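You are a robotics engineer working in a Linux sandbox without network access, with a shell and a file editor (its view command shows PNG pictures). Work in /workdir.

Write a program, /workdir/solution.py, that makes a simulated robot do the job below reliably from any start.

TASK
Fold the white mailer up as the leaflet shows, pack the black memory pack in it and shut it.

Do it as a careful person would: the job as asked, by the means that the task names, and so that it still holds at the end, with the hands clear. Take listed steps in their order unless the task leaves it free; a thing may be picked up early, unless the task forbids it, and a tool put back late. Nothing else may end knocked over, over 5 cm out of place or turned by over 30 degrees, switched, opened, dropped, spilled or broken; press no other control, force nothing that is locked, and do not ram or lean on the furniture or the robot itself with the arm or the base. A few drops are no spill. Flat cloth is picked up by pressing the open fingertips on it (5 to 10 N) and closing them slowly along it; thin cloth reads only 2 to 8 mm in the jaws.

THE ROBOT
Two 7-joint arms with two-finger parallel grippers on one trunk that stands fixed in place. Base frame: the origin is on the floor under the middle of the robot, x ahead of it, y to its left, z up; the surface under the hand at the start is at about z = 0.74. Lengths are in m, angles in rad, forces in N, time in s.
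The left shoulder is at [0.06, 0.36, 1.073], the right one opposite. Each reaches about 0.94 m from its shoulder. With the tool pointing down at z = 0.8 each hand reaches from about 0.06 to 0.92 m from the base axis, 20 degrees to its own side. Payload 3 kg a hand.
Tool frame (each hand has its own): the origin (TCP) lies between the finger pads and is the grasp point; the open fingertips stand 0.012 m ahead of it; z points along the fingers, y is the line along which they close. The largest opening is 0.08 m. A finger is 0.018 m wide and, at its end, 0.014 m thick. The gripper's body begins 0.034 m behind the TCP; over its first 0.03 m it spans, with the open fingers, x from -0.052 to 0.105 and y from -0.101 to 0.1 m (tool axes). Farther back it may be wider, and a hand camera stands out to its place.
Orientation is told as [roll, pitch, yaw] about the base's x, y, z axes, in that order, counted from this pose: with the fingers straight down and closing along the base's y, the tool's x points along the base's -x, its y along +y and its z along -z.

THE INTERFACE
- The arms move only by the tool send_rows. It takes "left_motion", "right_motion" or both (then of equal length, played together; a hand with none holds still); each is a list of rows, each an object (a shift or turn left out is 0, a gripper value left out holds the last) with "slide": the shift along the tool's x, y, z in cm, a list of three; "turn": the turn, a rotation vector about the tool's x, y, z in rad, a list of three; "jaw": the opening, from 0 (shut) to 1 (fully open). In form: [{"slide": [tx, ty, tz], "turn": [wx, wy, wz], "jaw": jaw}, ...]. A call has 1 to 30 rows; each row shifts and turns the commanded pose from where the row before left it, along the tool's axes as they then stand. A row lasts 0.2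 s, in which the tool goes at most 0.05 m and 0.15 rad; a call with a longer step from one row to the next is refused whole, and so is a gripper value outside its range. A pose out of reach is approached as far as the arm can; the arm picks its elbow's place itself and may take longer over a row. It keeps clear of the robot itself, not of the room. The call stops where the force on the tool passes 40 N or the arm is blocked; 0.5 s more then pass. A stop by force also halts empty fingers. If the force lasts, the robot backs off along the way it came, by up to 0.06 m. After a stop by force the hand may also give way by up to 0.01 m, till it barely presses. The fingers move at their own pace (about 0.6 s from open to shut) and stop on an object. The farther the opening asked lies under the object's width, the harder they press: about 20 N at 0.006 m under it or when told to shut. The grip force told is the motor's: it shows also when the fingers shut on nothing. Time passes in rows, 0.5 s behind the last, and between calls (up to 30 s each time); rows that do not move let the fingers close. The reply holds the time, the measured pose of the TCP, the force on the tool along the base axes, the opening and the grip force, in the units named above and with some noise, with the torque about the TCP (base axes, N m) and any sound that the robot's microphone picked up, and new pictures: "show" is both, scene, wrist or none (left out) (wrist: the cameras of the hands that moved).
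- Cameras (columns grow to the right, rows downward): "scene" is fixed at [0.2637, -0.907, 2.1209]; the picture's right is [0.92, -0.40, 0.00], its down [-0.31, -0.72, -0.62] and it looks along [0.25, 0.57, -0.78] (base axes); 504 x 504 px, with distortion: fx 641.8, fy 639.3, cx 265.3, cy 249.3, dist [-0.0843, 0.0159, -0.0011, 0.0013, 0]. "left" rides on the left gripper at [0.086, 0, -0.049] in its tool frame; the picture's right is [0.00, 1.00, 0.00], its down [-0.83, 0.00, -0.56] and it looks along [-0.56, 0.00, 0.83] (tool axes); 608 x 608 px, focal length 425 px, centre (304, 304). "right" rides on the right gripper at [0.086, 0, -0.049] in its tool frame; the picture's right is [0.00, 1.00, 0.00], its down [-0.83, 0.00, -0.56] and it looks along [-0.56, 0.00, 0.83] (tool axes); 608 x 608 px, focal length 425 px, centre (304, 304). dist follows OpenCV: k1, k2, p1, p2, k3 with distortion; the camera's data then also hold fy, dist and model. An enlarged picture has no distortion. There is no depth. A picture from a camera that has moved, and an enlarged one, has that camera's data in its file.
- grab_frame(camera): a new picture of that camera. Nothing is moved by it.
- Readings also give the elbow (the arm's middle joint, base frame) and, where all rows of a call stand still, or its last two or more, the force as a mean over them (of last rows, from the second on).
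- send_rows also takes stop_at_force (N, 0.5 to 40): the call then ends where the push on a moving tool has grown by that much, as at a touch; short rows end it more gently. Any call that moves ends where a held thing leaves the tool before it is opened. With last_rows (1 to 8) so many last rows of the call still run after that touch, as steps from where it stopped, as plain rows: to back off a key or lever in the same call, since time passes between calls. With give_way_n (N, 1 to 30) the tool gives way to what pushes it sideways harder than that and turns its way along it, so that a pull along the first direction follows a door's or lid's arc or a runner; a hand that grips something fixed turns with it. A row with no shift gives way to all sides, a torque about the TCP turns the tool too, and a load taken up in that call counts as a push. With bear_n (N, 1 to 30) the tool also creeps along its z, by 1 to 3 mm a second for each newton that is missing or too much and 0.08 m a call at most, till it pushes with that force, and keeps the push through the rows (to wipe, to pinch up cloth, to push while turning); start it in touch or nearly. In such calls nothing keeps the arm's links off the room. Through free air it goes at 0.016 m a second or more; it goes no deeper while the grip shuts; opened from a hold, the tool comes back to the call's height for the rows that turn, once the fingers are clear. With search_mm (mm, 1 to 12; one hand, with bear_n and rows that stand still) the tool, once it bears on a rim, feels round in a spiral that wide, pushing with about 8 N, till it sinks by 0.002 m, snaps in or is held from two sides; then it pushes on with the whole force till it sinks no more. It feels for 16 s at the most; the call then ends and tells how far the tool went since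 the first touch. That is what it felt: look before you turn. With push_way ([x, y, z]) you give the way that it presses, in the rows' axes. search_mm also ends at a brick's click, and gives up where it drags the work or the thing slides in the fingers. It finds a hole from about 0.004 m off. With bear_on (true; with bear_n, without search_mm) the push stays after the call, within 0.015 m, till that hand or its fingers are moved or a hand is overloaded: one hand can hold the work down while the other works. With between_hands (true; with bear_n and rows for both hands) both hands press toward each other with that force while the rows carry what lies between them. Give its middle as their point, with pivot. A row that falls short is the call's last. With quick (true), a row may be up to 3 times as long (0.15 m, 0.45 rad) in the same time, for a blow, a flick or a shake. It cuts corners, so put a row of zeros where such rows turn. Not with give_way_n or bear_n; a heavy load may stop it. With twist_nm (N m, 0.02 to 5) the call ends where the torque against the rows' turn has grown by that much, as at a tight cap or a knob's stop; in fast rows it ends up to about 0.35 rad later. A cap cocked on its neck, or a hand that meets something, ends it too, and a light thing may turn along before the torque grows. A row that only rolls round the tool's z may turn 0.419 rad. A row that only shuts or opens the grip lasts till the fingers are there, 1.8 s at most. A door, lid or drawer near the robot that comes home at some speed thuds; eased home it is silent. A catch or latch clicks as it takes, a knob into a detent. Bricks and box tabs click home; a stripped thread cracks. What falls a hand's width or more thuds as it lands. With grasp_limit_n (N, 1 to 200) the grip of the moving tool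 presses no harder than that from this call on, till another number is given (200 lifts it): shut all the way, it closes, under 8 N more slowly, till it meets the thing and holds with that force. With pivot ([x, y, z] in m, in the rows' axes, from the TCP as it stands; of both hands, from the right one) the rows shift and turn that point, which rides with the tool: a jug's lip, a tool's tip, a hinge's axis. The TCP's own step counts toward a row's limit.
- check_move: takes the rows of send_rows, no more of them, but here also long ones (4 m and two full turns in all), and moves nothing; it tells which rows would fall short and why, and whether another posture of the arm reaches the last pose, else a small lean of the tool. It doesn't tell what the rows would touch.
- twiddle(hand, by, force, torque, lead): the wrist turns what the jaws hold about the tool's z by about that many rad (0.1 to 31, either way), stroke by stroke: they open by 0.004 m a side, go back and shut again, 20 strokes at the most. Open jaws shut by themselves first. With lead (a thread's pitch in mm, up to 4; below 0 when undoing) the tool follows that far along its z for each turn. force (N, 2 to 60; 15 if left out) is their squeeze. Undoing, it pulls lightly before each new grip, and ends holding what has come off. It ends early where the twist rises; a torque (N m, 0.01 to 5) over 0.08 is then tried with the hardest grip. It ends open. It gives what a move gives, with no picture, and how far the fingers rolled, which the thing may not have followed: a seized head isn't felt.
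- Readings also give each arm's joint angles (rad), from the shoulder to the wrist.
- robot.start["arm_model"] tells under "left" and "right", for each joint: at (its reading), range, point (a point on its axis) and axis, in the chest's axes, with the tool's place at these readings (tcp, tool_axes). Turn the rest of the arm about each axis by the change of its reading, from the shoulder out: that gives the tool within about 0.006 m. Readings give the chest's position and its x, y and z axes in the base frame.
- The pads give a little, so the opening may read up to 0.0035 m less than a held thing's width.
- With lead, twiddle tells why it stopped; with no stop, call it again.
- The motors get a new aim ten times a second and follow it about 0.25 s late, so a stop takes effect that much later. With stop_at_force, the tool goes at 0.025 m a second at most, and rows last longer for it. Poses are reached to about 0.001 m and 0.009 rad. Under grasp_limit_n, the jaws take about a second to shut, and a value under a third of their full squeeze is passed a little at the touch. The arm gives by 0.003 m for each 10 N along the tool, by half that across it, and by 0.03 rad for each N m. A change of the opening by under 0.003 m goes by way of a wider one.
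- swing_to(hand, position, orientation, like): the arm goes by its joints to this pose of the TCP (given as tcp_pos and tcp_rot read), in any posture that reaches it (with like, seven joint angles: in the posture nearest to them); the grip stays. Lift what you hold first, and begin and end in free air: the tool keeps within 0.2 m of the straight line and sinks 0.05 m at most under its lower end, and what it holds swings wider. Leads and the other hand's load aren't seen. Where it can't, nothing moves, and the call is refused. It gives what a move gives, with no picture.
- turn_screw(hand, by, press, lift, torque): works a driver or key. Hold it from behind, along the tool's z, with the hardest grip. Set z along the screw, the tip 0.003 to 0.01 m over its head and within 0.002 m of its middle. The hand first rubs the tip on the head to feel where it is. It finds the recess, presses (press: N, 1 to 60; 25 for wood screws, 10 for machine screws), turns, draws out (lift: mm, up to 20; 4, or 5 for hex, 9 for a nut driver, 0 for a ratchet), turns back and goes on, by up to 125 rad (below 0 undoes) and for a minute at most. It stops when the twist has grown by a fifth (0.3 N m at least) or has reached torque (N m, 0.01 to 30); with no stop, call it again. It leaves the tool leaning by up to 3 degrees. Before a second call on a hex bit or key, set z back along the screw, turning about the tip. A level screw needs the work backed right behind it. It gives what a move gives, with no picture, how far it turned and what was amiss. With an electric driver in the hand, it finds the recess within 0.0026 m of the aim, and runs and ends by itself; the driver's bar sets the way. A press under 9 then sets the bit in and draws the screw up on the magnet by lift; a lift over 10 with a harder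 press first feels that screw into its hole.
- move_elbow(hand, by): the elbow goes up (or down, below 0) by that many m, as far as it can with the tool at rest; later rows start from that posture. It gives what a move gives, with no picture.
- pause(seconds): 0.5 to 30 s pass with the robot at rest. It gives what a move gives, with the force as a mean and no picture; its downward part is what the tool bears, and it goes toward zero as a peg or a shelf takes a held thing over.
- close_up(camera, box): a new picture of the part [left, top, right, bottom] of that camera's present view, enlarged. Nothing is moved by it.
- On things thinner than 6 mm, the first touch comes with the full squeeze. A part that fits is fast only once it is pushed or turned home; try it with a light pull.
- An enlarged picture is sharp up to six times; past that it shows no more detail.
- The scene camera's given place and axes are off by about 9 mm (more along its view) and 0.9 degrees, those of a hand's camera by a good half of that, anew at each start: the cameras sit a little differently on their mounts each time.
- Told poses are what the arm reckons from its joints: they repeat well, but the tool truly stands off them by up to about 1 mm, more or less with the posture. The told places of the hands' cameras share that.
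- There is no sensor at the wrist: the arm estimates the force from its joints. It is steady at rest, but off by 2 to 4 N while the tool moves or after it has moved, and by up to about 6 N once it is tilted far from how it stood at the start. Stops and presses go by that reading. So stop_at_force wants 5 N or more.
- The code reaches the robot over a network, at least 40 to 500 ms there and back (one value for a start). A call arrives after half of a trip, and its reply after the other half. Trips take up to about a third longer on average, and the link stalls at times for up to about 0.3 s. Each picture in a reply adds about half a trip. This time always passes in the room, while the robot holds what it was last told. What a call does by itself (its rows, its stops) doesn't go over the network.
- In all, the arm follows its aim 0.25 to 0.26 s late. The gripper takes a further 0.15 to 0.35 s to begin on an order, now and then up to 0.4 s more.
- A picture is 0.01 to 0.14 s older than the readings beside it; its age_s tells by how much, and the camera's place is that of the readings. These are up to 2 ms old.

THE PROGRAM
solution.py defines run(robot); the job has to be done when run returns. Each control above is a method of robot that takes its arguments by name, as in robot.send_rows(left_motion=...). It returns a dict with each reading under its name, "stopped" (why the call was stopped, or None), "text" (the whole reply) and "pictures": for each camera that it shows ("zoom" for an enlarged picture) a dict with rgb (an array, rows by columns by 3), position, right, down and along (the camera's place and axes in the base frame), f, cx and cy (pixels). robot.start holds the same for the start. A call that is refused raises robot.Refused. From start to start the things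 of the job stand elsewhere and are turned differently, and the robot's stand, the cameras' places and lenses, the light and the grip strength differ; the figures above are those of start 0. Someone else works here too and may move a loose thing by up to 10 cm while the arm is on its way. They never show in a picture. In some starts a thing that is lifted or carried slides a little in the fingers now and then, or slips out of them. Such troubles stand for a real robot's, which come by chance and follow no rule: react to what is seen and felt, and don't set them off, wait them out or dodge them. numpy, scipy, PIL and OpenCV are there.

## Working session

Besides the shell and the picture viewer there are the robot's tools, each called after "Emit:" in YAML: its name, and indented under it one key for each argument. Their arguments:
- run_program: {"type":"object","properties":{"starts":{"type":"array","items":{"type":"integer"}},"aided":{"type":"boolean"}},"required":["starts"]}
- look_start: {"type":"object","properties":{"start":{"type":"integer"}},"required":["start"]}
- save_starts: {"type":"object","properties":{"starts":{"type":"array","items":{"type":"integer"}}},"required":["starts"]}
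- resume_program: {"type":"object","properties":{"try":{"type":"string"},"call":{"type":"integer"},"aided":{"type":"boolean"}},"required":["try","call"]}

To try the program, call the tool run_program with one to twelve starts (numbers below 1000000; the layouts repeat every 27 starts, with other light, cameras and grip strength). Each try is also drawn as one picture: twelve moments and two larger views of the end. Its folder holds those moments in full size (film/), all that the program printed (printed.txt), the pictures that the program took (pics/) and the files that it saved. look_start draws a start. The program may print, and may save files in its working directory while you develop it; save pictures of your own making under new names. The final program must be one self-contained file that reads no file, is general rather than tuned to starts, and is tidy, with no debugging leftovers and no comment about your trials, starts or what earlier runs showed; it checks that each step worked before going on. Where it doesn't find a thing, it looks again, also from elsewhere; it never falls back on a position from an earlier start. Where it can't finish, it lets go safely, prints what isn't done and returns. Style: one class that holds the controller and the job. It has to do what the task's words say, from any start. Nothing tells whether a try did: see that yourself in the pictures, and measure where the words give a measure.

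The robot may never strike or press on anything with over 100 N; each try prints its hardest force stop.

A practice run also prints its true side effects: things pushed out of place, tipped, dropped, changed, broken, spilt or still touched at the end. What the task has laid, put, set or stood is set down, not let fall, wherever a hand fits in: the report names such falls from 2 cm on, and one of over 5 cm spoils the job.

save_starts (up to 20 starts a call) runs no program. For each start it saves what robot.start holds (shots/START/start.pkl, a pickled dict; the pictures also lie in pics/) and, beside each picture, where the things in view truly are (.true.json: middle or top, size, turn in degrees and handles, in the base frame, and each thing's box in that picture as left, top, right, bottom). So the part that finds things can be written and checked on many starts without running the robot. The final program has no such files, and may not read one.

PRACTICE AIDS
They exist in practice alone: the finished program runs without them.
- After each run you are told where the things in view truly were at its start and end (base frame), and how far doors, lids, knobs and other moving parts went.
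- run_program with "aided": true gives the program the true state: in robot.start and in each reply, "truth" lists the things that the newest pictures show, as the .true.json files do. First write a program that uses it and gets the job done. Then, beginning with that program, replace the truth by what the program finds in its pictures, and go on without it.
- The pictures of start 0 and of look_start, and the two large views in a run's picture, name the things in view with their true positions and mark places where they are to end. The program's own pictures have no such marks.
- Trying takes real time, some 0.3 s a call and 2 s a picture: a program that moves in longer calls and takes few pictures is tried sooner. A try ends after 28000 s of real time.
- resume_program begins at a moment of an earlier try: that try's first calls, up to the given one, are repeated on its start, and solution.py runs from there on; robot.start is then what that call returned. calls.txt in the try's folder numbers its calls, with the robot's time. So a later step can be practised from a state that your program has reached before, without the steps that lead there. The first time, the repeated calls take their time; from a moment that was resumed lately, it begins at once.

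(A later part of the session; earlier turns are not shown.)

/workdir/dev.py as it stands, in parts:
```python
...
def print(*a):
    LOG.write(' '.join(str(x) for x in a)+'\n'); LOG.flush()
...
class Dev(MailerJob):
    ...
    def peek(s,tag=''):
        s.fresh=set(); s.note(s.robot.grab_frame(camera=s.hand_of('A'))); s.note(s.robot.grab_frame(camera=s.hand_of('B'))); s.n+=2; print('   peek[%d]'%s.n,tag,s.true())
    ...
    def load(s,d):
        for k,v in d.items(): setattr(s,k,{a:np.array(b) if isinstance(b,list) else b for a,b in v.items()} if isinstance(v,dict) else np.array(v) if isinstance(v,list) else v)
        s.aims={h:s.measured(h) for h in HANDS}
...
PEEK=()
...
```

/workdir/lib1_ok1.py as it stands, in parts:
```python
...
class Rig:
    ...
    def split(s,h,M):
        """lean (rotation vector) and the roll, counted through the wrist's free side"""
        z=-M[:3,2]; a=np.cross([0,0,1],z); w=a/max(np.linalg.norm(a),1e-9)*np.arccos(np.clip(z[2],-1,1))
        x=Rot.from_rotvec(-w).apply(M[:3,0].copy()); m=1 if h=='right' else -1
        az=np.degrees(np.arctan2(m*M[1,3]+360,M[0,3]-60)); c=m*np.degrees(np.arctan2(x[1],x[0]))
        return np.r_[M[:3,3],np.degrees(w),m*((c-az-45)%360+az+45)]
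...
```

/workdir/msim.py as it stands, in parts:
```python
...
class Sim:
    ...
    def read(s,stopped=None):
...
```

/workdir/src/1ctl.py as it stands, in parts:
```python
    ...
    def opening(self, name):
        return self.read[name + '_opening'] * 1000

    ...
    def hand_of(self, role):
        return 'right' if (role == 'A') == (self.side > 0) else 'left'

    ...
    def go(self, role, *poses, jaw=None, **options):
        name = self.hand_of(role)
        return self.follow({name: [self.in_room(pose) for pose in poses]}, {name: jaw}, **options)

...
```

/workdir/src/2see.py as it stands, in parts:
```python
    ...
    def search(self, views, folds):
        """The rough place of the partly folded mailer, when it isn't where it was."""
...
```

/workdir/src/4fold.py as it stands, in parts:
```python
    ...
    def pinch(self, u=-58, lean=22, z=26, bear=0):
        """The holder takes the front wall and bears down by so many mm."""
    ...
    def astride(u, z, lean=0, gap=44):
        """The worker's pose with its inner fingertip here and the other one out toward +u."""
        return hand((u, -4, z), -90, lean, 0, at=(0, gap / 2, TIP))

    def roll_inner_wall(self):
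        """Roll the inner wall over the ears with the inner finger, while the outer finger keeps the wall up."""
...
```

```bash
cd /workdir; cat mk.sh; cat dev*.py 2>/dev/null | head -120; ls src src_old1; grep -n "def lock_side_wall" -A25 src_old1/4fold.py; grep -n "def build_side_wall" -A45 src_old1/4fold.py
```

```text
#!/bin/bash
# mk.sh [python statements with g=Dev(robot)] -> dev solution.py ; mk.sh final -> clean solution.py
cd /workdir
if [ "$1" = final ]; then cat src/*.py > solution.py; else
python3 - "$1" <<'P'
import sys,glob
b=sys.argv[1] or 'g.run()'
open('solution.py','w').write(''.join(open(f).read() for f in sorted(glob.glob('src/*.py')))+open('dev.py').read().replace('BODY',b.replace('\n','\n        ')))
P
fi
python3 -c "import ast;ast.parse(open('/workdir/solution.py').read())"

import traceback,pickle
CHEAT=False
np.set_printoptions(precision=1,suppress=True,linewidth=250)
LOG=open('log.txt','w')
def print(*a):
    LOG.write(' '.join(str(x) for x in a)+'\n'); LOG.flush()
TN={'front':'front wall','back':'back wall','lid':'lid','tuck':'tuck flap'}
for _m,_w in(('+','right'),('-','left')):
    for _a,_b in(('front ear','front ear'),('back ear','back ear'),('outer','outer wall'),('top','wall top'),('inner','inner wall'),('wing','lid wing')): TN[_a+_m]=_w+' '+_b
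def _ab(k): return ''.join(w[0] for w in k[:-1].split())+k[-1] if k[-1] in '+-' else k
class Dev(MailerJob):
    def __init__(s,robot):
        s.th={}; s.fresh=set(); s.n=0; s.trace=True; super().__init__(robot); s.note(robot.start)
    def note(s,r):
        t=r.get('truth')
        if t:
            for x in (t['things'] if isinstance(t,dict) else t): k=x['name'].replace('white mailer ',''); s.th[k]=x; s.fresh.add(k)
    def call(s,c,**a):
        s.n+=1; r=super().call(c,**a); s.note(r)
        f=[f for f in traceback.extract_stack() if f.name not in('call','send','_pk','go','travel','follow','swing','grip','wait','press','look','<listcomp>')][-1]; where='%s:%d'%(f.name,f.lineno)
        for l in r['text'].split('\n'):
            if any(w in l.lower() for w in('heard','out of reach','stopped')): print('   [%d] %s %s'%(s.n,where,l.replace('the force on the tool passed its limit','JOLT').split('(the readings')[0][:150]))
        if c!='grab_frame': TR.write('%d %.0f %s '%(s.n,r['clock'],where)+' '.join('%s%s F%s j%.0f'%(k,(np.linalg.inv(on_table(*s.place))@s.measured(s.hand_of(k))@[0,0,TIP,1])[:3]*[s.side,1,1],s.force(k).round(),s.opening(s.hand_of(k))) for k in 'AB')+' q '+' '.join(str(np.array(s.read[s.hand_of(k)+'_joint angles'])[[0,1,2,4,6]]) for k in 'AB')+'\n'); TR.flush()
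        return r
    def peek(s,tag=''):
        s.fresh=set(); s.note(s.robot.grab_frame(camera=s.hand_of('A'))); s.note(s.robot.grab_frame(camera=s.hand_of('B'))); s.n+=2; print('   peek[%d]'%s.n,tag,s.true())
    def true(s):
        if 'white mailer' not in s.fresh: return ''
        m=s.th['white mailer']; d=np.r_[s.place[:2]-np.array(m['centre'][:2])*1000,wrap(s.place[2]-m['yaw'])]
        o='err %s tilt %s | '%(d,m['tilt'])+' '.join('%s %.0f/%s'%(_ab(k),s.folds[k],'%.0f'%s.th[v]['now'] if v in s.fresh else '?') for k,v in TN.items() if (v in s.fresh and abs(s.th[v]['now']-s.folds[k])>1.5) or k in s.free); s.fresh=set(); return o
    free=()
    def share(s,*a,**k):
        r=super().share(*a,**k); s.shares.append(float(round(r,2))); return r
    shares=[]; raw=[]; bias=np.zeros(3)
    def prepare(s,c,p): s.raw=s.raw[-7:]+[(c,{k:(np.asarray(v,np.uint8) if k=='rgb' else v) for k,v in p.items()})]; return super().prepare(c,p)
    def inspect(s,states=({},),free=()):
        s.fresh=set(); s.shares=[]; s.free=free
        s.raw=[]; s.expect=(s.place.copy(),dict(s.folds))
        try:
            return super().inspect(states,free)
        finally:
            pickle.dump(dict(raw=s.raw,what=getattr(s,'what',''),expect=s.expect,mounts=s.mounts,offsets=s.offsets,bias=s.bias,th={k:s.th[k] for k in s.fresh},read={h+'_opening':.08 for h in HANDS}),open('dump%03d.pkl'%s.n,'wb'))
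            print('[%d] %.0fs %s'%(s.n,s.read['clock'],getattr(s,'what','')),s.place,s.shares,'clicks %d'%s.clicks,s.true() or ' '.join('%s %.0f'%(_ab(k),s.folds[k]) for k in free)); s.save()
    def save(s):
        ST.write(repr(dict(n=s.n,place=s.place.tolist(),folds={k:float(v) for k,v in s.folds.items()},mounts={k:v.tolist() for k,v in s.mounts.items()},offsets={k:v.tolist() for k,v in s.offsets.items()},bias=s.bias.tolist(),site=s.site.tolist(),table_edge=float(s.table_edge),lid_room=float(s.lid_room)))+'\n'); ST.flush()
    def load(s,d):
        for k,v in d.items(): setattr(s,k,{a:np.array(b) if isinstance(b,list) else b for a,b in v.items()} if isinstance(v,dict) else np.array(v) if isinstance(v,list) else v)
        s.aims={h:s.measured(h) for h in HANDS}
    def calibrate(s):
        s.shares=[]; s.free=(); ok=super().calibrate(); s.bias=s.place-np.r_[np.array(s.th['white mailer']['centre'][:2])*1000,0] if 'white mailer' in s.th else s.bias; print('[%d] cal'%s.n,ok,s.shares,s.offsets['left'],s.true()); return ok
    def choose_site(s,v): super().choose_site(v); print('site',s.site,'edge',s.table_edge,'lid',s.lid_room)
    def confirm_place(s,*r):
        views=s.look(*map(s.hand_of,r)); p=s.fit(views,s.place,reaches=(14,10,7,5))[0]
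        print('   confirm[%d] r%d w%d'%(s.n,*s.support(views,p,s.folds,5)),p-s.place)
        pickle.dump(dict(raw=s.raw[-len(r):],what='confirm',expect=(s.place,s.folds),mounts=s.mounts,offsets=s.offsets,bias=s.bias,th={},read=dict((h+'_opening',s.read[h+'_opening']) for h in HANDS)),open('conf%03d.pkl'%s.n,'wb'))
        if np.linalg.norm((p-s.place)[:2])>12 and not CHEAT: raise RuntimeError('moved')
    def find_pack(s,*a):
        p=super().find_pack(*a); t=s.th.get('black memory pack'); print('   [%d] pack'%s.n,p,'' if t is None or p is None else 'err %s'%np.r_[p[:2]-np.array(t['centre'][:2])*1000,wrap(p[2]-t['yaw'],180)]); return p
    def achieve(s,what,*a,**k): s.what=what; return super().achieve(what,*a,**k)
TR=open('trace.txt','w'); ST=open('states.txt','w')
def run(robot):
    g=Dev(robot)
    try:
        BODY
    except Exception: print(traceback.format_exc()[-900:])
PEEK=()
_go=Dev.go
def _pk(s,*a,**k):
    r=_go(s,*a,**k); f=traceback.extract_stack()[-2]
    if f.name in PEEK: s.peek('%s:%d'%(f.name,f.lineno))
    return r
Dev.go=_pk
src:
0head.py
1ctl.py
2see.py
3place.py
4fold.py
5job.py

src_old1:
0head.py
1ctl.py
2see.py
3place.py
4fold.py
5job.py
185:    def build_side_wall(self):
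186-        self.pinch(bear=6)
187-        self.roll_inner_wall()
188-        self.press_wall_home()
189-        self.unpinch()
190-        self.folds.update({self.own(name): 90 for name in ('outer', 'top', 'inner', 'front ear', 'back ear')})
191-
192-    def fold_wing(self):
193-        """Sweep the lid's wing round with one finger and squeeze it against the lid."""
194-        def finger(u, v, gap=42, lean=68, z=120):
195-            return hand((u, v, z), 0, lean, 0, at=(-CORNER, gap / 2, TIP))
196-
197-        self.pinch(-10, 5, 34, bear=5)
198-        self.travel('A', finger(210, 0, 42, 20, 200), finger(190, 20, 42, 40, 130), finger(160, 86), finger(113, 86), jaw=42)
199-        self.go('A', finger(113, 58), finger(110, 44), finger(102, 34), step=8)
200-        self.go('A', finger(92, 29), finger(83, 27), finger(70, 26), step=6)
201-        self.go('A', *[finger(62, 26, 36)] * 2, jaw=36, step=5)
202-        self.go('A', *[finger(52, 30, 30)] * 2, jaw=30, step=6)
203-        self.go('A', *[finger(52, 45, 15)] * 3, jaw=15, step=5)
204-        self.wait(7)
205-        self.go('A', *[finger(56, 12, 56)] * 4, jaw=56, step=8)
206-        self.go('A', *[finger(58, -2, 78)] * 3, jaw=78, step=8)
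207-        self.go('A', finger(100, -2, 78), finger(150, -2, 78), step=20)
208-        self.travel('A', hand((220, -30, 140), -45, 20))
209-        self.unpinch()
210-        self.folds[self.own('wing')] = 92
211-
212-    @staticmethod
213-    def on_tuck(lid, tuck, along, off):
214-        """A point off the tuck flap's outer face, with the lid and the flap folded by these angles."""
215-        way = lid + tuck
216-        return (0, 56.5 - 109.6 * sin(lid) - along * sin(way) + off * cos(way),
217-                54.6 + 109.6 * cos(lid) + along * cos(way) + off * sin(way))
218-
219-    def back_up(self):
220-        """The holder stands behind the back wall, so that the mailer can't slide away."""
221-        def behind(v, z, lean=66):
222-            return hand((0, v, z), -90, 0, lean, at=(CORNER, 0, TIP))
223-
224-        self.travel('B', behind(230, 230, 10), behind(190, 130, 30), behind(150, 80), behind(85, 48), jaw=80)
225-        self.go('B', behind(58, 48), step=8)
226-
227-    def crease_tuck_flap(self):
228-        """Pinch the flap and turn it about its crease."""
229-        take = hand((0, 44, 184), 180, 0, -36)
230-        self.travel('A', shifted(take, 0, -110, 70), shifted(take, *-70 * take[:3, 2]), jaw=80)
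```

```bash
cd /workdir; sed -n 150,184p src_old1/4fold.py; for s in 5 9 13 20; do echo == $s; grep -E "roll_inner|lock_side|press_wall" runs/042_start$s/trace.txt | head -24 | sed 's/ q .*//' | cut -c1-150; done
```

```text
        self.go('A', arc(30, 99, 27, -2), arc(45, 98, 27, -9), arc(60, 97, 27, -20), step=10)
        self.go('A', arc(72, 96, 30, -28), arc(82, 95, 33, -32), step=10)
        self.wait(3)
        self.go('A', arc(60, 97, 27, -28), arc(40, 99, 27, -24), arc(30, 135, 20, -16), step=25)
        self.unpinch()
        self.folds.update({self.own('outer'): 45})

    def roll_inner_wall(self):
        """Roll the inner wall over the ears with the inner finger, then shut the jaws on the double wall."""
        def finger(u, z, lean=0, gap=44):
            return hand((u, -4, z), -90, lean, 0, at=(0, gap / 2, TIP))

        self.travel('A', finger(240, 200, 5), finger(235, 85, 10), finger(205, 55, 15), finger(190, 62, 15), jaw=44)
        self.go('A', finger(170, 66, 17), finger(150, 76, 20), finger(125, 86, 20), finger(108, 90, 20), step=8)
        self.go('A', finger(92, 89, 20), finger(78, 84, 20), finger(66, 76, 20), step=5)
        self.go('A', finger(58, 66, 20), finger(54, 56, 20), step=4)
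        self.go('A', finger(53, 44, 15), finger(52, 32, 8), step=4)
        self.go('A', finger(52, 24, 3), finger(52, 17), step=4)
        for gap in (34, 24, 16, 11):
            self.go('A', *[finger(95.2 - gap, 17, 0, gap)] * 2, jaw=gap, step=3)
        for z in (12, 8, 4):
            self.go('A', *[finger(84.2, z, 0, 11)] * 2, step=3)
        self.go('A', *[finger(84.2, 6, 0, 11)] * 4, jaw=0, step=3)
        self.go('A', *[finger(84.2, 14, 0, 11)] * 3, jaw=40)
        self.go('A', finger(84.8, 66, 0, 10), step=20)

    def press_wall_home(self):
        """Press the top of the double wall down, so that the tabs go into their slots."""
        def above(z):
            return hand((89.5, -4, z), -90)

        self.go('A', *[above(66)] * 3, jaw=0)
        self.go('A', above(58), above(44), step=2.5)
        self.go('A', above(60), above(90), hand((130, -30, 110), -90, 10), step=30)

== 5
248 556 roll_inner_wall:996 A[211.3  -4.   56.6] F[ 1. -1.  2.] j44 B[-57.1 -57.7  25.9] F[ 1. -4. 17.] j3
249 559 roll_inner_wall:997 A[129.2  -3.7  81.9] F[ 3. -0.  2.] j44 B[-57.2 -57.6  25.9] F[ 0. -4. 17.] j3
250 562 roll_inner_wall:998 A[87.4 -3.3 67.9] F[4. 1. 3.] j44 B[-57.3 -57.2  25.9] F[ 0. -3. 17.] j3
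251 567 roll_inner_wall:1004 A[73.9 -3.8 17.1] F[-0.  1.  4.] j44 B[-57.3 -57.2  25.9] F[ 0. -3. 16.] j3
252 568 roll_inner_wall:1007 A[78.8 -3.4 16.2] F[1. 1. 0.] j34 B[-57.1 -56.9  25.8] F[-0. -3. 17.] j3
253 570 roll_inner_wall:1007 A[83.3 -3.7 16.6] F[ 0. -1. -0.] j24 B[-57.3 -56.9  25.8] F[ 0. -3. 16.] j3
254 572 roll_inner_wall:1007 A[86.8 -3.7 17.3] F[-1.  1.  1.] j16 B[-57.6 -56.8  25.8] F[1. 0. 1.] j3
255 573 roll_inner_wall:1007 A[86.6 -3.8 17.4] F[1. 2. 1.] j16 B[-57.6 -56.8  25.8] F[ 2. -1. 17.] j3
256 574 roll_inner_wall:1007 A[86.7 -3.8 17.2] F[2. 1. 2.] j16 B[-57.9 -56.8  25.6] F[ 2. -1. 17.] j3
257 576 lock_side_wall:1012 A[89.3 -3.9 17.1] F[-1.  1.  4.] j9 B[-58.2 -56.8  25.6] F[ 1. -1. 17.] j3
258 578 lock_side_wall:1013 A[88.8 -3.3 16.2] F[  9. -11.  34.] j9 B[-58.3 -56.8  25.5] F[ 1.  1. 14.] j3
259 581 lock_side_wall:1014 A[88.4 -3.  16.2] F[ 0. -0.  2.] j12 B[-58.3 -56.7  25.5] F[ 1. -0. 16.] j3
260 583 lock_side_wall:1017 A[89.7 -3.6 16.3] F[1. 1. 2.] j16 B[-58.3 -56.7  25.5] F[ 0. -0. 16.] j3
261 584 lock_side_wall:1012 A[89.6 -3.9 15.2] F[-2.  0.  2.] j9 B[-58.  -56.7  25.5] F[ 1. -1. 15.] j3
262 587 lock_side_wall:1013 A[89.4 -3.7 15. ] F[  9. -10.  30.] j9 B[-58.  -56.7  25.5] F[ 1. -0. 14.] j3
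263 589 lock_side_wall:1014 A[89.2 -3.6 15.2] F[-1.  1.  1.] j12 B[-58.1 -56.6  25.4] F[ 2. -1. 15.] j3
264 591 lock_side_wall:1017 A[89.5 -3.6 15.5] F[-0.  2.  1.] j16 B[-58.1 -56.6  25.4] F[ 1. -1. 15.] j3
265 593 lock_side_wall:1012 A[89.4 -3.7 15.4] F[4. 3. 4.] j9 B[-58.2 -56.6  25.4] F[ 1. -0. 16.] j3
266 595 lock_side_wall:1013 A[88.9 -3.3 15.3] F[13. -9. 33.] j9 B[-58.4 -56.6  25.4] F[ 0.  1. 15.] j3
267 597 lock_side_wall:1014 A[88.8 -3.7 14.9] F[-2.  0.  0.] j12 B[-58.4 -56.6  25.5] F[-0. -1. 16.] j3
268 599 lock_side_wall:1017 A[89.5 -3.7 15.5] F[-1. -0.  1.] j16 B[-58.4 -56.6  25.5] F[ 0. -1. 16.] j3
269 600 lock_side_wall:1018 A[89.2 -4.1 13.9] F[-1. -1.  2.] j40 B[-58.4 -56.6  25.5] F[ 1. -1. 16.] j3
270 602 lock_side_wall:1019 A[89.8 -4.4 65.5] F[ 0.  2. -0.] j40 B[-58.4 -56.5  25.4] F[ 1. -1. 16.] j3
271 603 press_wall_home:1026 A[89.5 -4.1 65.6] F[1. 2. 1.] j40 B[-58.4 -56.5  25.4] F[ 1.  0. 15.] j3
== 9
265 599 roll_inner_wall:996 A[211.6  -4.4  55.9] F[3. 1. 1.] j44 B[-56.8 -56.7  25.4] F[ 1. -3. 18.] j3
266 602 roll_inner_wall:997 A[128.4  -4.7  81.8] F[2. 2. 1.] j44 B[-56.9 -56.6  25.4] F[ 1. -2. 17.] j3
267 605 roll_inner_wall:998 A[86.8 -4.1 68.1] F[3. 1. 4.] j43 B[-56.8 -56.3  25.5] F[ 0. -2. 17.] j3
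268 610 roll_inner_wall:1004 A[74.  -4.3 16.1] F[-1. -0.  4.] j44 B[-56.8 -56.2  25.5] F[ 1. -2. 17.] j3
269 611 roll_inner_wall:1007 A[78.5 -4.3 16.5] F[-1.  1.  2.] j34 B[-56.8 -56.1  25.5] F[-1. -1. 16.] j3
270 613 roll_inner_wall:1007 A[83.9 -4.8 16.5] F[0. 1. 1.] j22 B[-56.8 -56.1  25.4] F[-1. -1. 16.] j3
271 614 roll_inner_wall:1007 A[87.1 -4.3 17.1] F[1. 1. 5.] j15 B[-56.9 -56.1  25.4] F[-1. -1. 16.] j3
272 616 lock_side_wall:1012 A[89.2 -4.2 16.7] F[-1.  1.  7.] j9 B[-57.3 -55.7  25.4] F[-2. -1. 16.] j3
273 618 lock_side_wall:1013 A[88.9 -3.3 16.6] F[ 1. -0.  6.] j9 B[-57.6 -55.2  25.5] F[ 2. -0.  3.] j3
274 620 lock_side_wall:1013 A[89.  -3.3 16.6] F[ 0. -0.  7.] j9 B[-57.6 -55.5  25.5] F[ 3.  4. 15.] j3
298 681 roll_inner_wall:1000 A[145.8  -4.1  57.6] F[-0.  2.  3.] j80 B[-57.1 -57.3  25.8] F[ 3. -3. 17.] j3
299 686 roll_inner_wall:1001 A[68.9 -3.8 67.3] F[4. 3. 4.] j80 B[-57.2 -57.3  25.8] F[ 2. -2. 17.] j3
300 687 roll_inner_wall:1002 A[75.4 -4.  71.7] F[2. 2. 2.] j62 B[-57.2 -57.2  25.8] F[ 2. -1. 17.] j3
301 689 roll_inner_wall:1003 A[79.  -4.  66.7] F[3. 2. 5.] j44 B[-57.2 -57.2  25.8] F[ 1. -3. 17.] j3
302 692 roll_inner_wall:1004 A[74.7 -2.1 60.3] F[3. 0. 6.] j43 B[-58.2 -56.   25.7] F[1. 0. 1.] j3
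303 694 roll_inner_wall:1004 A[74.8 -2.6 60.2] F[3. 0. 8.] j43 B[-57.9 -56.4  25.6] F[-1.  1. 15.] j3
320 732 roll_inner_wall:1000 A[144.8  -4.4  56.5] F[1. 1. 5.] j80 B[-58.4 -57.8  25.3] F[ 0. -4. 18.] j3
321 736 roll_inner_wall:1001 A[68.1 -4.1 67.5] F[2. 1. 4.] j80 B[-58.3 -57.6  25.3] F[ 1. -3. 17.] j3
322 738 roll_inner_wall:1002 A[75.9 -3.9 71.1] F[1. 2. 2.] j62 B[-58.3 -57.6  25.3] F[ 0. -3. 18.] j3
323 740 roll_inner_wall:1003 A[79.6 -3.6 66.5] F[2. 1. 4.] j44 B[-58.3 -57.6  25.3] F[ 1. -2. 18.] j3
324 743 roll_inner_wall:1004 A[73.7 -3.  60.7] F[1. 3. 6.] j46 B[-59.  -56.4  25.4] F[-0. -1.  4.] j3
325 744 roll_inner_wall:1004 A[74.3 -3.3 60.6] F[1. 2. 5.] j43 B[-58.9 -56.6  25.3] F[-3.  2. 17.] j3
326 746 roll_inner_wall:1004 A[72.9 -2.2 59.8] F[2. 1. 6.] j45 B[-59.7 -55.8  25.4] F[ 0. -0.  0.] j3
327 748 roll_inner_wall:1004 A[72.8 -2.4 59.6] F[2. 2. 7.] j42 B[-59.4 -56.   25.4] F[-7.  2. 14.] j3
== 13
246 494 roll_inner_wall:996 A[210.9  -4.5  55.9] F[ 1. -0.  1.] j44 B[-57.8 -57.1  26. ] F[-0. -7. 16.] j3
247 498 roll_inner_wall:997 A[129.4  -4.8  81.8] F[2. 1. 1.] j44 B[-57.9 -56.9  25.8] F[ 0. -5. 15.] j3
248 501 roll_inner_wall:998 A[87.3 -4.  68.2] F[3. 2. 3.] j44 B[-57.9 -56.6  26.1] F[-2. -1. 17.] j3
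249 505 roll_inner_wall:1004 A[74.3 -4.7 16.2] F[-2.  0.  1.] j44 B[-57.9 -56.6  26.1] F[-2. -2. 16.] j3
250 506 roll_inner_wall:1007 A[78.7 -4.4 16.5] F[ 0. -0.  1.] j32 B[-57.7 -56.5  26.1] F[-2. -3. 17.] j3
251 507 roll_inner_wall:1007 A[82.8 -4.6 16.8] F[-0. -0.  1.] j24 B[-57.7 -56.5  26.2] F[-2. -4. 17.] j3
252 509 roll_inner_wall:1007 A[86.5 -4.8 16. ] F[-2.  0.  1.] j16 B[-57.7 -56.6  26.2] F[-1. -2. 15.] j3
253 510 lock_side_wall:1012 A[89.  -4.1 16.2] F[-2.  0.  4.] j9 B[-57.6 -56.5  26.1] F[-1. -3. 17.] j3
254 512 lock_side_wall:1013 A[88.8 -3.9 16.1] F[  9. -11.  34.] j9 B[-57.6 -56.5  26.1] F[-1. -1. 14.] j3
255 515 lock_side_wall:1014 A[88.7 -4.1 16.3] F[-1. -0.  1.] j11 B[-57.7 -56.4  26.1] F[-0. -3. 17.] j3
256 517 lock_side_wall:1017 A[90.5 -4.2 15.5] F[-0.  2.  2.] j16 B[-57.7 -56.4  26.1] F[-0. -4. 16.] j3
257 518 lock_side_wall:1012 A[89.6 -4.9 14.8] F[-2.  1.  2.] j9 B[-57.3 -56.4  26.1] F[ 1. -4. 15.] j3
258 520 lock_side_wall:1013 A[89.5 -4.8 14.7] F[ 8. -9. 31.] j9 B[-57.3 -56.4  26.1] F[-0. -2. 14.] j3
259 522 lock_side_wall:1014 A[89.1 -5.  14.9] F[-1.  1.  1.] j11 B[-57.4 -56.4  26. ] F[ 1. -4. 15.] j3
260 524 lock_side_wall:1017 A[89.6 -4.5 15. ] F[-1.  0.  1.] j15 B[-57.4 -56.3  26. ] F[ 2. -4. 15.] j3
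261 525 lock_side_wall:1012 A[89.3 -3.7 14.7] F[2. 2. 3.] j9 B[-57.5 -56.3  26. ] F[-0. -4. 17.] j3
262 527 lock_side_wall:1013 A[89.  -3.6 14.6] F[11. -8. 29.] j9 B[-57.6 -56.3  26. ] F[-0. -2. 16.] j3
263 530 lock_side_wall:1014 A[88.7 -4.3 14.7] F[-1.  0.  1.] j11 B[-57.7 -56.2  26. ] F[-1. -4. 16.] j3
264 531 lock_side_wall:1017 A[90.  -4.5 15.1] F[-1.  1.  1.] j15 B[-57.7 -56.2  26. ] F[-3. -5. 15.] j3
265 532 lock_side_wall:1018 A[89.4 -4.2 13.3] F[-0.  0.  1.] j40 B[-57.6 -56.2  26. ] F[-1. -5. 15.] j3
266 534 lock_side_wall:1019 A[90.  -5.  64.8] F[0. 1. 1.] j40 B[-57.6 -56.2  26. ] F[-1. -5. 17.] j3
267 535 press_wall_home:1026 A[89.9 -4.9 64.8] F[1. 1. 1.] j40 B[-57.6 -56.2  26. ] F[-2. -2. 13.] j3
268 536 press_wall_home:1027 A[89.1 -4.6 65.3] F[0. 1. 2.] j0 B[-57.6 -56.2  26. ] F[-1. -4. 14.] j3
269 539 press_wall_home:1028 A[85.8 -4.1 56.3] F[-1. -3. 23.] j0 B[-57.6 -56.2  25.9] F[-2. -4. 15.] j3
== 20
266 497 roll_inner_wall:996 A[211.4  -4.7  55.8] F[ 1.  1. -2.] j44 B[-56.8 -57.7  25.7] F[ 1. -2. 20.] j3
267 500 roll_inner_wall:997 A[128.6  -4.3  82.3] F[ 2.  2. -2.] j44 B[-56.9 -57.7  25.6] F[ 2. -2. 19.] j3
268 503 roll_inner_wall:998 A[86.5 -4.1 68.4] F[ 3.  1. -1.] j44 B[-57.  -57.4  25.6] F[ 1. -1. 18.] j3
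269 507 roll_inner_wall:1004 A[75.1 -4.1 16.9] F[ 1.  1. -1.] j45 B[-57.1 -57.3  25.5] F[ 0. -1. 19.] j3
270 508 roll_inner_wall:1007 A[78.7 -4.  16.1] F[ 1.  2. -3.] j34 B[-57.6 -57.3  25.8] F[ 0. -0.  2.] j3
271 509 roll_inner_wall:1007 A[79.3 -4.3 16.5] F[ 2.  1. -2.] j33 B[-57.3 -57.2  25.7] F[ 3. -2. 18.] j3
272 510 roll_inner_wall:1007 A[79.2 -4.2 17. ] F[ 2.  1. -1.] j33 B[-57.5 -57.2  25.7] F[ 3. -2. 17.] j3
273 512 roll_inner_wall:1007 A[82.3 -3.7 17.5] F[ 0. -0. -2.] j24 B[-58.4 -56.9  25.7] F[1. 1. 1.] j3
274 513 roll_inner_wall:1007 A[82.5 -3.6 17.6] F[ 0. -0. -2.] j24 B[-58.4 -56.8  25.7] F[ 0. -1. 18.] j3
275 514 roll_inner_wall:1007 A[83.4 -3.4 17.5] F[-1.  0.  0.] j24 B[-58.4 -56.6  25.7] F[ 0. -1. 18.] j3
276 515 roll_inner_wall:1007 A[88.7 -3.9 17.5] F[ 2.  0. -1.] j9 B[-59.6 -56.6  25.9] F[-1.  2.  2.] j3
277 517 roll_inner_wall:1007 A[86.7 -4.4 17.4] F[-2.  1. -2.] j19 B[-58.6 -56.6  25.7] F[-1.  1. 17.] j3
278 519 roll_inner_wall:1007 A[88.6 -4.2 17. ] F[ 8. -0.  2.] j9 B[-59.6 -56.5  25.5] F[-4.  1. 17.] j3
279 520 lock_side_wall:1012 A[89.2 -4.1 15.9] F[2. 1. 2.] j9 B[-59.2 -56.5  25.4] F[-4.  1. 17.] j3
280 522 lock_side_wall:1013 A[88.8 -3.5 14.1] F[10. -9. 30.] j9 B[-59.2 -56.5  25.4] F[-4.  3. 15.] j3
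281 524 lock_side_wall:1014 A[87.1 -3.4 10.9] F[ 5. -4. 22.] j13 B[-59.2 -56.5  25.4] F[-4.  2. 15.] j3
282 525 lock_side_wall:1018 A[87.6 -4.7 13.8] F[ 0.  1. -1.] j40 B[-59.1 -56.5  25.4] F[-4.  0. 17.] j3
283 526 lock_side_wall:1019 A[88.2 -4.7 65.1] F[-1. -1. -2.] j40 B[-59.  -56.6  25.6] F[-3.  0. 17.] j3
284 528 press_wall_home:1026 A[88.  -4.9 65.5] F[-1. -1. -2.] j40 B[-58.9 -56.6  25.6] F[-3.  1. 17.] j3
285 529 press_wall_home:1027 A[88.  -5.1 65.6] F[-0. -1. -1.] j0 B[-58.8 -56.5  25.6] F[-2.  1. 17.] j3
286 532 press_wall_home:1028 A[86.7 -4.5 56.4] F[ 7. -8. 25.] j0 B[-58.7 -56.5  25.6] F[-2.  2. 15.] j3
287 533 press_wall_home:1029 A[128.2 -30.7 110.1] F[-2.  1. -1.] j0 B[-58.7 -56.5  25.5] F[-3.  1. 16.] j3
325 598 roll_inner_wall:996 A[211.2  -4.   55.7] F[-0.  1.  0.] j44 B[-55.4 -57.6  25.5] F[-0. -2.  9.] j3
326 601 roll_inner_wall:997 A[128.6  -4.2  82.2] F[1. 2. 0.] j44 B[-55.3 -57.5  25.5] F[-0. -2.  9.] j3
```

```bash
cd /workdir; ls runs | tail -30
```

```text
033_start26
034_start26
035_start26
036_start26
037_start0
037_start13
037_start20
037_start4
037_start5
037_start9
038_start0
038_start22
038_start26
038_start4
039_start0
039_start22
039_start26
039_start4
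040_start0
040_start22
040_start26
040_start4
041_start0
041_start22
041_start26
041_start4
042_start13
042_start20
042_start5
042_start9
```

```bash
cd /workdir; grep -nE "^\s+\[(24[89]|25[0-9]|26[0-9]|27[0-9])\]" runs/042_start5/log.txt | cut -c1-220; sed -n 255,262p runs/042_start5/calls.txt | cut -c1-400; ls runs/042_start5 runs/042_start5/film | head -50
```

```text
27:   [254] roll_inner_wall:1007 stopped in row 3 (left hand): the held thing left the tool; the commanded pose is now the measured one
255 572.8 s send_rows
256 574.0 s send_rows
257 575.9 s send_rows
258 578.1 s send_rows
259 581.2 s send_rows
260 582.8 s send_rows
261 584.5 s send_rows
262 586.7 s send_rows
runs/042_start5:
calls.txt
conf052.pkl
conf088.pkl
conf121.pkl
conf136.pkl
conf161.pkl
conf174.pkl
conf197.pkl
conf220.pkl
conf244.pkl
conf284.pkl
conf306.pkl
conf336.pkl
dump064.pkl
dump118.pkl
dump131.pkl
dump158.pkl
dump171.pkl
dump194.pkl
dump217.pkl
dump241.pkl
dump281.pkl
dump303.pkl
dump333.pkl
dump357.pkl
film
film.png
log.txt
pics
printed.txt
solution.py
states.txt
trace.txt

runs/042_start5/film:
00_0s.png
01_40s.png
02_65s.png
03_101s.png
04_134s.png
05_194s.png
06_247s.png
07_344s.png
08_432s.png
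09_597s.png
10_703s.png
11_803s.png
```

```bash
cd /workdir; for r in runs/040_start* runs/041_start*; do echo == $r; python3 - $r <<'P'
import sys,re
r=sys.argv[1]
try: T=open(r+'/trace.txt').read().split('\n')
except: sys.exit()
L=open(r+'/log.txt').read().split('\n')
cl={int(m.group(1)) for l in L if 'click' in l and 'heard' in l for m in [re.search(r'\[(\d+)\]',l)] if m}
out=[]
for l in T:
    if re.search('roll_inner|press_wall|lock_side',l):
        m=re.match(r'(\d+) \d+ (\S+) A(\[.*?\]) F(\[.*?\]) (j\d+)',l)
        a=[float(x) for x in m.group(3)[1:-1].split()]
        if a[2]<20 and a[0]>85 or 'press' in l and a[2]<62: out.append('%s%s u%.1f z%.1f F%s %s'%(m.group(1),'*' if int(m.group(1)) in cl else '',a[0],a[2],m.group(4).replace('.','').replace('  ',' '),m.group(5)))
print('\n'.join(' | '.join(out[i:i+4]) for i in range(0,min(len(out),28),4)))
P
done
```

```text
== runs/040_start0

== runs/040_start22

== runs/040_start26

== runs/040_start4

== runs/041_start0
298 u86.3 z17.9 F[-3 -2 2] j17 | 299 u89.8 z18.7 F[-1 0 0] j9 | 300 u88.3 z18.1 F[-0 0 3] j13 | 301 u88.4 z15.5 F[-1 1 8] j13
302 u88.5 z12.3 F[-1 0 12] j13 | 303 u88.4 z12.2 F[ 1 1 16] j13 | 304 u89.7 z12.1 F[ 3 -0 14] j9 | 305 u90.1 z13.5 F[1 2 0] j40
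308* u88.0 z56.5 F[ 4 -6 29] j0 | 379 u86.1 z18.0 F[-3 -3 4] j21 | 380 u89.0 z19.6 F[ 1 -2 8] j14 | 381 u89.9 z14.7 F[2 0 9] j13
382 u90.0 z11.9 F[-0 0 10] j13 | 383 u90.0 z11.8 F[ 3 -4 17] j13 | 384 u90.3 z11.8 F[ 3 -3 14] j12 | 385 u90.4 z13.8 F[-1 0 0] j40
388 u88.9 z57.6 F[ 4 -10 33] j0
== runs/041_start22
253 u86.5 z16.3 F[-3 -2 -2] j16 | 254 u88.2 z16.4 F[-5 -2 -3] j12 | 255 u88.9 z12.7 F[-2 -1 -1] j11 | 256 u88.6 z11.9 F[-3 -1 5] j11
257 u88.5 z11.7 F[ 0 -4 14] j11 | 258 u88.5 z11.7 F[-1 -3 11] j9 | 259 u89.7 z13.5 F[-2 -2 0] j40 | 262 u85.4 z57.2 F[-4 -6 23] j0
455 u87.6 z15.6 F[-6 -3 7] j13 | 456 u87.2 z12.1 F[-6 -2 7] j12 | 457 u86.4 z12.5 F[-8 -3 5] j3 | 458 u90.2 z17.9 F[-4 -2 1] j40
461 u89.8 z47.2 F[-2 -2 -2] j0 | 486 u90.2 z15.7 F[-2 -0 1] j11 | 487 u90.3 z11.7 F[-3 -1 1] j11 | 488 u90.1 z8.2 F[-1 -1 2] j11
489 u89.4 z8.8 F[-3 -2 -1] j3 | 490 u90.6 z17.8 F[-2 0 1] j40 | 493 u90.2 z47.9 F[-1 -3 -2] j0 | 517 u90.5 z15.5 F[-2 -2 0] j11
518 u90.4 z12.2 F[-2 -1 1] j11 | 519 u89.8 z8.5 F[-2 -1 3] j11 | 520 u89.7 z9.0 F[-5 -1 -1] j3 | 521 u91.4 z17.0 F[-1 -1 1] j40
524 u90.3 z47.8 F[-3 -2 -2] j0
== runs/041_start26
225 u86.9 z18.4 F[-1 -3 2] j17 | 226 u91.0 z18.2 F[ 1 0 -1] j14 | 227 u89.3 z17.1 F[2 1 1] j11 | 228 u89.7 z12.1 F[ 2 -0 1] j11
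229* u89.2 z10.5 F[ 3 -3 6] j12 | 230 u88.8 z10.4 F[ 4 -4 11] j12 | 231 u89.6 z10.3 F[ 5 -2 8] j9 | 232 u89.2 z14.6 F[ 0 -0 -0] j40
235 u87.5 z55.9 F[ 5 -6 21] j0 | 304 u87.1 z18.0 F[-2 -1 5] j18 | 305 u90.2 z17.7 F[-0 -1 1] j14 | 306 u90.1 z17.7 F[-0 -1 1] j11
307* u90.1 z11.9 F[1 0 1] j11 | 308 u89.9 z10.9 F[ 0 -3 8] j11 | 309 u89.6 z10.1 F[ 1 -7 16] j11 | 310 u90.1 z10.0 F[ 3 -4 12] j9
311 u89.6 z13.9 F[ 0 -0 1] j40 | 314 u88.6 z55.9 F[ 2 -10 28] j0
== runs/041_start4
270 u86.7 z17.0 F[ 0 -1 1] j18 | 271 u89.6 z18.0 F[-0 0 1] j11 | 272 u89.4 z17.6 F[-4 -1 2] j13 | 273 u89.6 z13.4 F[-1 0 4] j12
274 u89.6 z12.1 F[-2 -2 10] j12 | 275 u89.4 z12.0 F[ 1 -6 18] j12 | 276 u90.5 z11.3 F[ 1 -4 13] j9 | 277 u90.2 z13.3 F[ 0 0 -2] j40
280* u88.0 z56.3 F[ 7 -10 27] j0 | 350 u86.2 z18.3 F[-2 1 3] j19 | 351 u89.3 z19.1 F[-1 1 4] j12 | 352 u89.2 z15.3 F[2 2 5] j12
353 u89.2 z12.0 F[1 4 8] j13 | 354 u89.2 z11.9 F[ 3 -1 17] j13 | 355 u90.5 z11.6 F[ 4 -2 10] j9 | 356 u90.5 z13.8 F[ 1 3 -2] j40
359* u88.8 z55.6 F[ 3 -6 27] j0
```

```bash
cd /workdir; python3 - <<'P'
import re
s=open('dev.py').read()
s=s.replace("'%s%s F%s j%.0f'%(k,","'%s%s F%s j%.1f g%.0f'%(k,").replace("s.opening(s.hand_of(k))) for k in 'AB')+' q '","s.opening(s.hand_of(k)),s.read[s.hand_of(k)+'_finger_force']) for k in 'AB')+' q '")
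if 'def resume' not in s:
    s=s.replace("    def calibrate(s):","""    def resume(s,*keys):
        best=min(((abs(t-s.read['clock']),d) for t,d in STATES),key=lambda e:e[0]); s.load(best[1]); print('resumed',best[0],best[1]['n'])
    def calibrate(s):""")
    s+="\nSTATES=STATELIST\n"
open('dev.py','w').write(s)
m=open('mk.sh').read()
if 'STATELIST' not in m:
    m=m.replace("open('dev.py').read().replace('BODY',","open('dev.py').read().replace('STATELIST',open('statelist.txt').read()).replace('BODY',")
open('mk.sh','w').write(m)
P
cat > addstate.py <<'P'
import sys,os,re
L=eval(open('statelist.txt').read()) if os.path.exists('statelist.txt') else []
for a in sys.argv[1:]:
    r,n=a.split(':'); n=int(n)
    d=[eval(l) for l in open('runs/%s/states.txt'%r) if eval(l)['n']==n][0]
    t=[float(l.split()[1]) for l in open('runs/%s/calls.txt'%r) if l.split()[0]==str(n)][0]
    L.append((t,d)); print(r,n,t)
open('statelist.txt','w').write(repr(L))
P
rm -f statelist.txt; python3 addstate.py 042_start5:241 042_start9:258 042_start13:239; head -3 runs/042_start5/calls.txt
cat > e1.txt <<'P'
global PEEK; PEEK=('lock2',)
g.resume(); g.side=-1; g.pinch(bear=6); g.clicks=0; g.roll_inner_wall(); g.peek('rolled')
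def lock2(self):
    for z in (17, 12, 8, 4):
        self.go('A', *[self.astride(84.2, z, 0, 11)] * 2, jaw=11, step=3)
    self.go('A', *[self.astride(85.2, 4, 0, 9)] * 4, jaw=0, step=3)
    for lim in (8,4,2):
        self.go('A', *[self.astride(85.2, 2, 0, 9)] * 4, jaw=0, step=3, grasp_limit_n=lim); print(self.read['text'][:300].replace(chr(10),' / '))
    self.go('A', *[self.astride(85.2, 2, 0, 9)] * 4, jaw=13, step=3, grasp_limit_n=200)
    self.go('A', *[self.astride(85, 14, 0, 9)] * 3, jaw=40)
    self.go('A', self.astride(85, 66, 0, 9), step=20)
lock2(g)
P
./mk.sh "$(cat e1.txt)"
```

```text
042_start5 241 540.0
042_start9 258 583.9
042_start13 239 480.0
1 1.0 s send_rows
2 2.9 s send_rows
3 4.4 s pause
```

Emit:
resume_program:
  try: "042_start5"
  call: 241
  aided: true

```text
start 5: the program ran to its end; ended at 612 s after 52 calls; force stops 2, the hardest at 40 N; side effects: mailer front is still touched; picture: runs/043_start5/film.png
truly, at the start (base frame, m): white mailer middle [0.472, -0.108, 0.741], turned -170.0 degrees; black memory pack middle [0.465, 0.084, 0.753], turned -112.0 degrees; white mailer inside top [0.473, -0.112, 0.743], turned -170.0 degrees; white mailer tuck flap middle [0.515, -0.346, 0.741], turned to -0.0 degrees (shut 90.0, open 0.0); white mailer lid middle [0.501, -0.27, 0.741], turned to -0.0 degrees (shut 90.0, open 0.0); white mailer left lid wing middle [0.601, -0.253, 0.741], turned to 0.0 degrees (shut 90.0, open 0.0); white mailer right lid wing middle [0.402, -0.289, 0.741], turned to 0.0 degrees (shut 90.0, open 0.0); white mailer back wall middle [0.487, -0.19, 0.741], turned to -0.0 degrees (shut 90.0, open 0.0); white dust washer middle [0.563, 0.212, 0.746], turned 90.0 degrees;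 microswitch middle [0.496, 0.228, 0.745], turned -93.0 degrees; steel stick middle [0.563, 0.286, 0.784], turned -90.0 degrees; white mailer left front ear middle [0.57, -0.007, 0.741], turned to -0.0 degrees (shut 90.0, open 0.0); microswitch middle [0.445, 0.227, 0.745], turned -97.0 degrees; white mailer left back ear middle [0.599, -0.168, 0.741], turned to 0.0 degrees (shut 90.0, open 0.0); white mailer right back ear middle [0.374, -0.208, 0.741], turned to 0.0 degrees (shut 90.0, open 0.0); white mailer front wall middle [0.457, -0.026, 0.741], turned to 0.0 degrees (shut 90.0, open 0.0)
truly, at the end (base frame, m): white mailer middle [0.548, -0.218, 0.741], turned -90.0 degrees; white mailer inside top [0.552, -0.218, 0.743], turned -90.0 degrees; white mailer left wall top middle [0.549, -0.128, 0.795], turned to 80.9 degrees (shut 90.0, open 0.0); white mailer right front ear middle [0.516, -0.309, 0.767], turned to 88.7 degrees (shut 90.0, open 0.0); white mailer left inner wall middle [0.549, -0.132, 0.77], turned to 98.2 degrees (shut 90.0, open 0.0); white mailer left outer wall middle [0.549, -0.125, 0.768], turned to 89.5 degrees (shut 90.0, open 0.0); white mailer left front ear middle [0.517, -0.128, 0.767], turned to 89.5 degrees (shut 90.0, open 0.0); white mailer left back ear middle [0.584, -0.128, 0.769], turned to 89.5 degrees (shut 90.0, open 0.0); white mailer front wall middle [0.492, -0.218, 0.768], turned to 89.7 degrees (shut 90.0, open 0.0); white mailer left lid wing middle [0.618, -0.118, 0.85], turned to 0.1 degrees (shut 90.0, open 0.0); white mailer right outer wall middle [0.547, -0.338, 0.742], turned to 0.5 degrees (shut 90.0, open 0.0); white mailer right back ear middle [0.583, -0.312, 0.769], turned to 80.8 degrees (shut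 90.0, open 0.0); white mailer right wall top middle [0.547, -0.368, 0.742], turned to -0.0 degrees (shut 90.0, open 0.0); white mailer lid middle [0.617, -0.219, 0.849], turned to -0.1 degrees (shut 90.0, open 0.0); white mailer back wall middle [0.608, -0.219, 0.768], turned to 83.5 degrees (shut 90.0, open 0.0); white mailer right inner wall middle [0.547, -0.398, 0.742], turned to -0.0 degrees (shut 90.0, open 0.0)
truly, parts that move: white mailer tuck flap turns from 90 (shut) to 0 (open) degrees: -0 at the start, -0 to 3.4 on the way, 0.9 at the end; white mailer lid turns from 90 (shut) to 0 (open) degrees: -0 at the start, -0.1 to 12.6 on the way, -0.1 at the end; white mailer left lid wing turns from 90 (shut) to 0 (open) degrees: 0 at the start, 0 to 0.2 on the way, 0.1 at the end; white mailer right lid wing turns from 90 (shut) to 0 (open) degrees: 0 at the start, 0 to 0.2 on the way, 0.2 at the end; white mailer back wall turns from 90 (shut) to 0 (open) degrees: -0 at the start, -0 to 149.1 on the way, 83.5 at the end; white mailer left front ear turns from 90 (shut) to 0 (open) degrees: -0 at the start, -20.9 to 147.5 on the way, 89.5 at the end; white mailer left back ear turns from 90 (shut) to 0 (open) degrees: 0 at the start, -31.3 to 145.4 on the way, 89.5 at the end; white mailer right back ear turns from 90 (shut) to 0 (open) degrees: 0 at the start, -31.3 to 140.5 on the way, 80.8 at the end
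```

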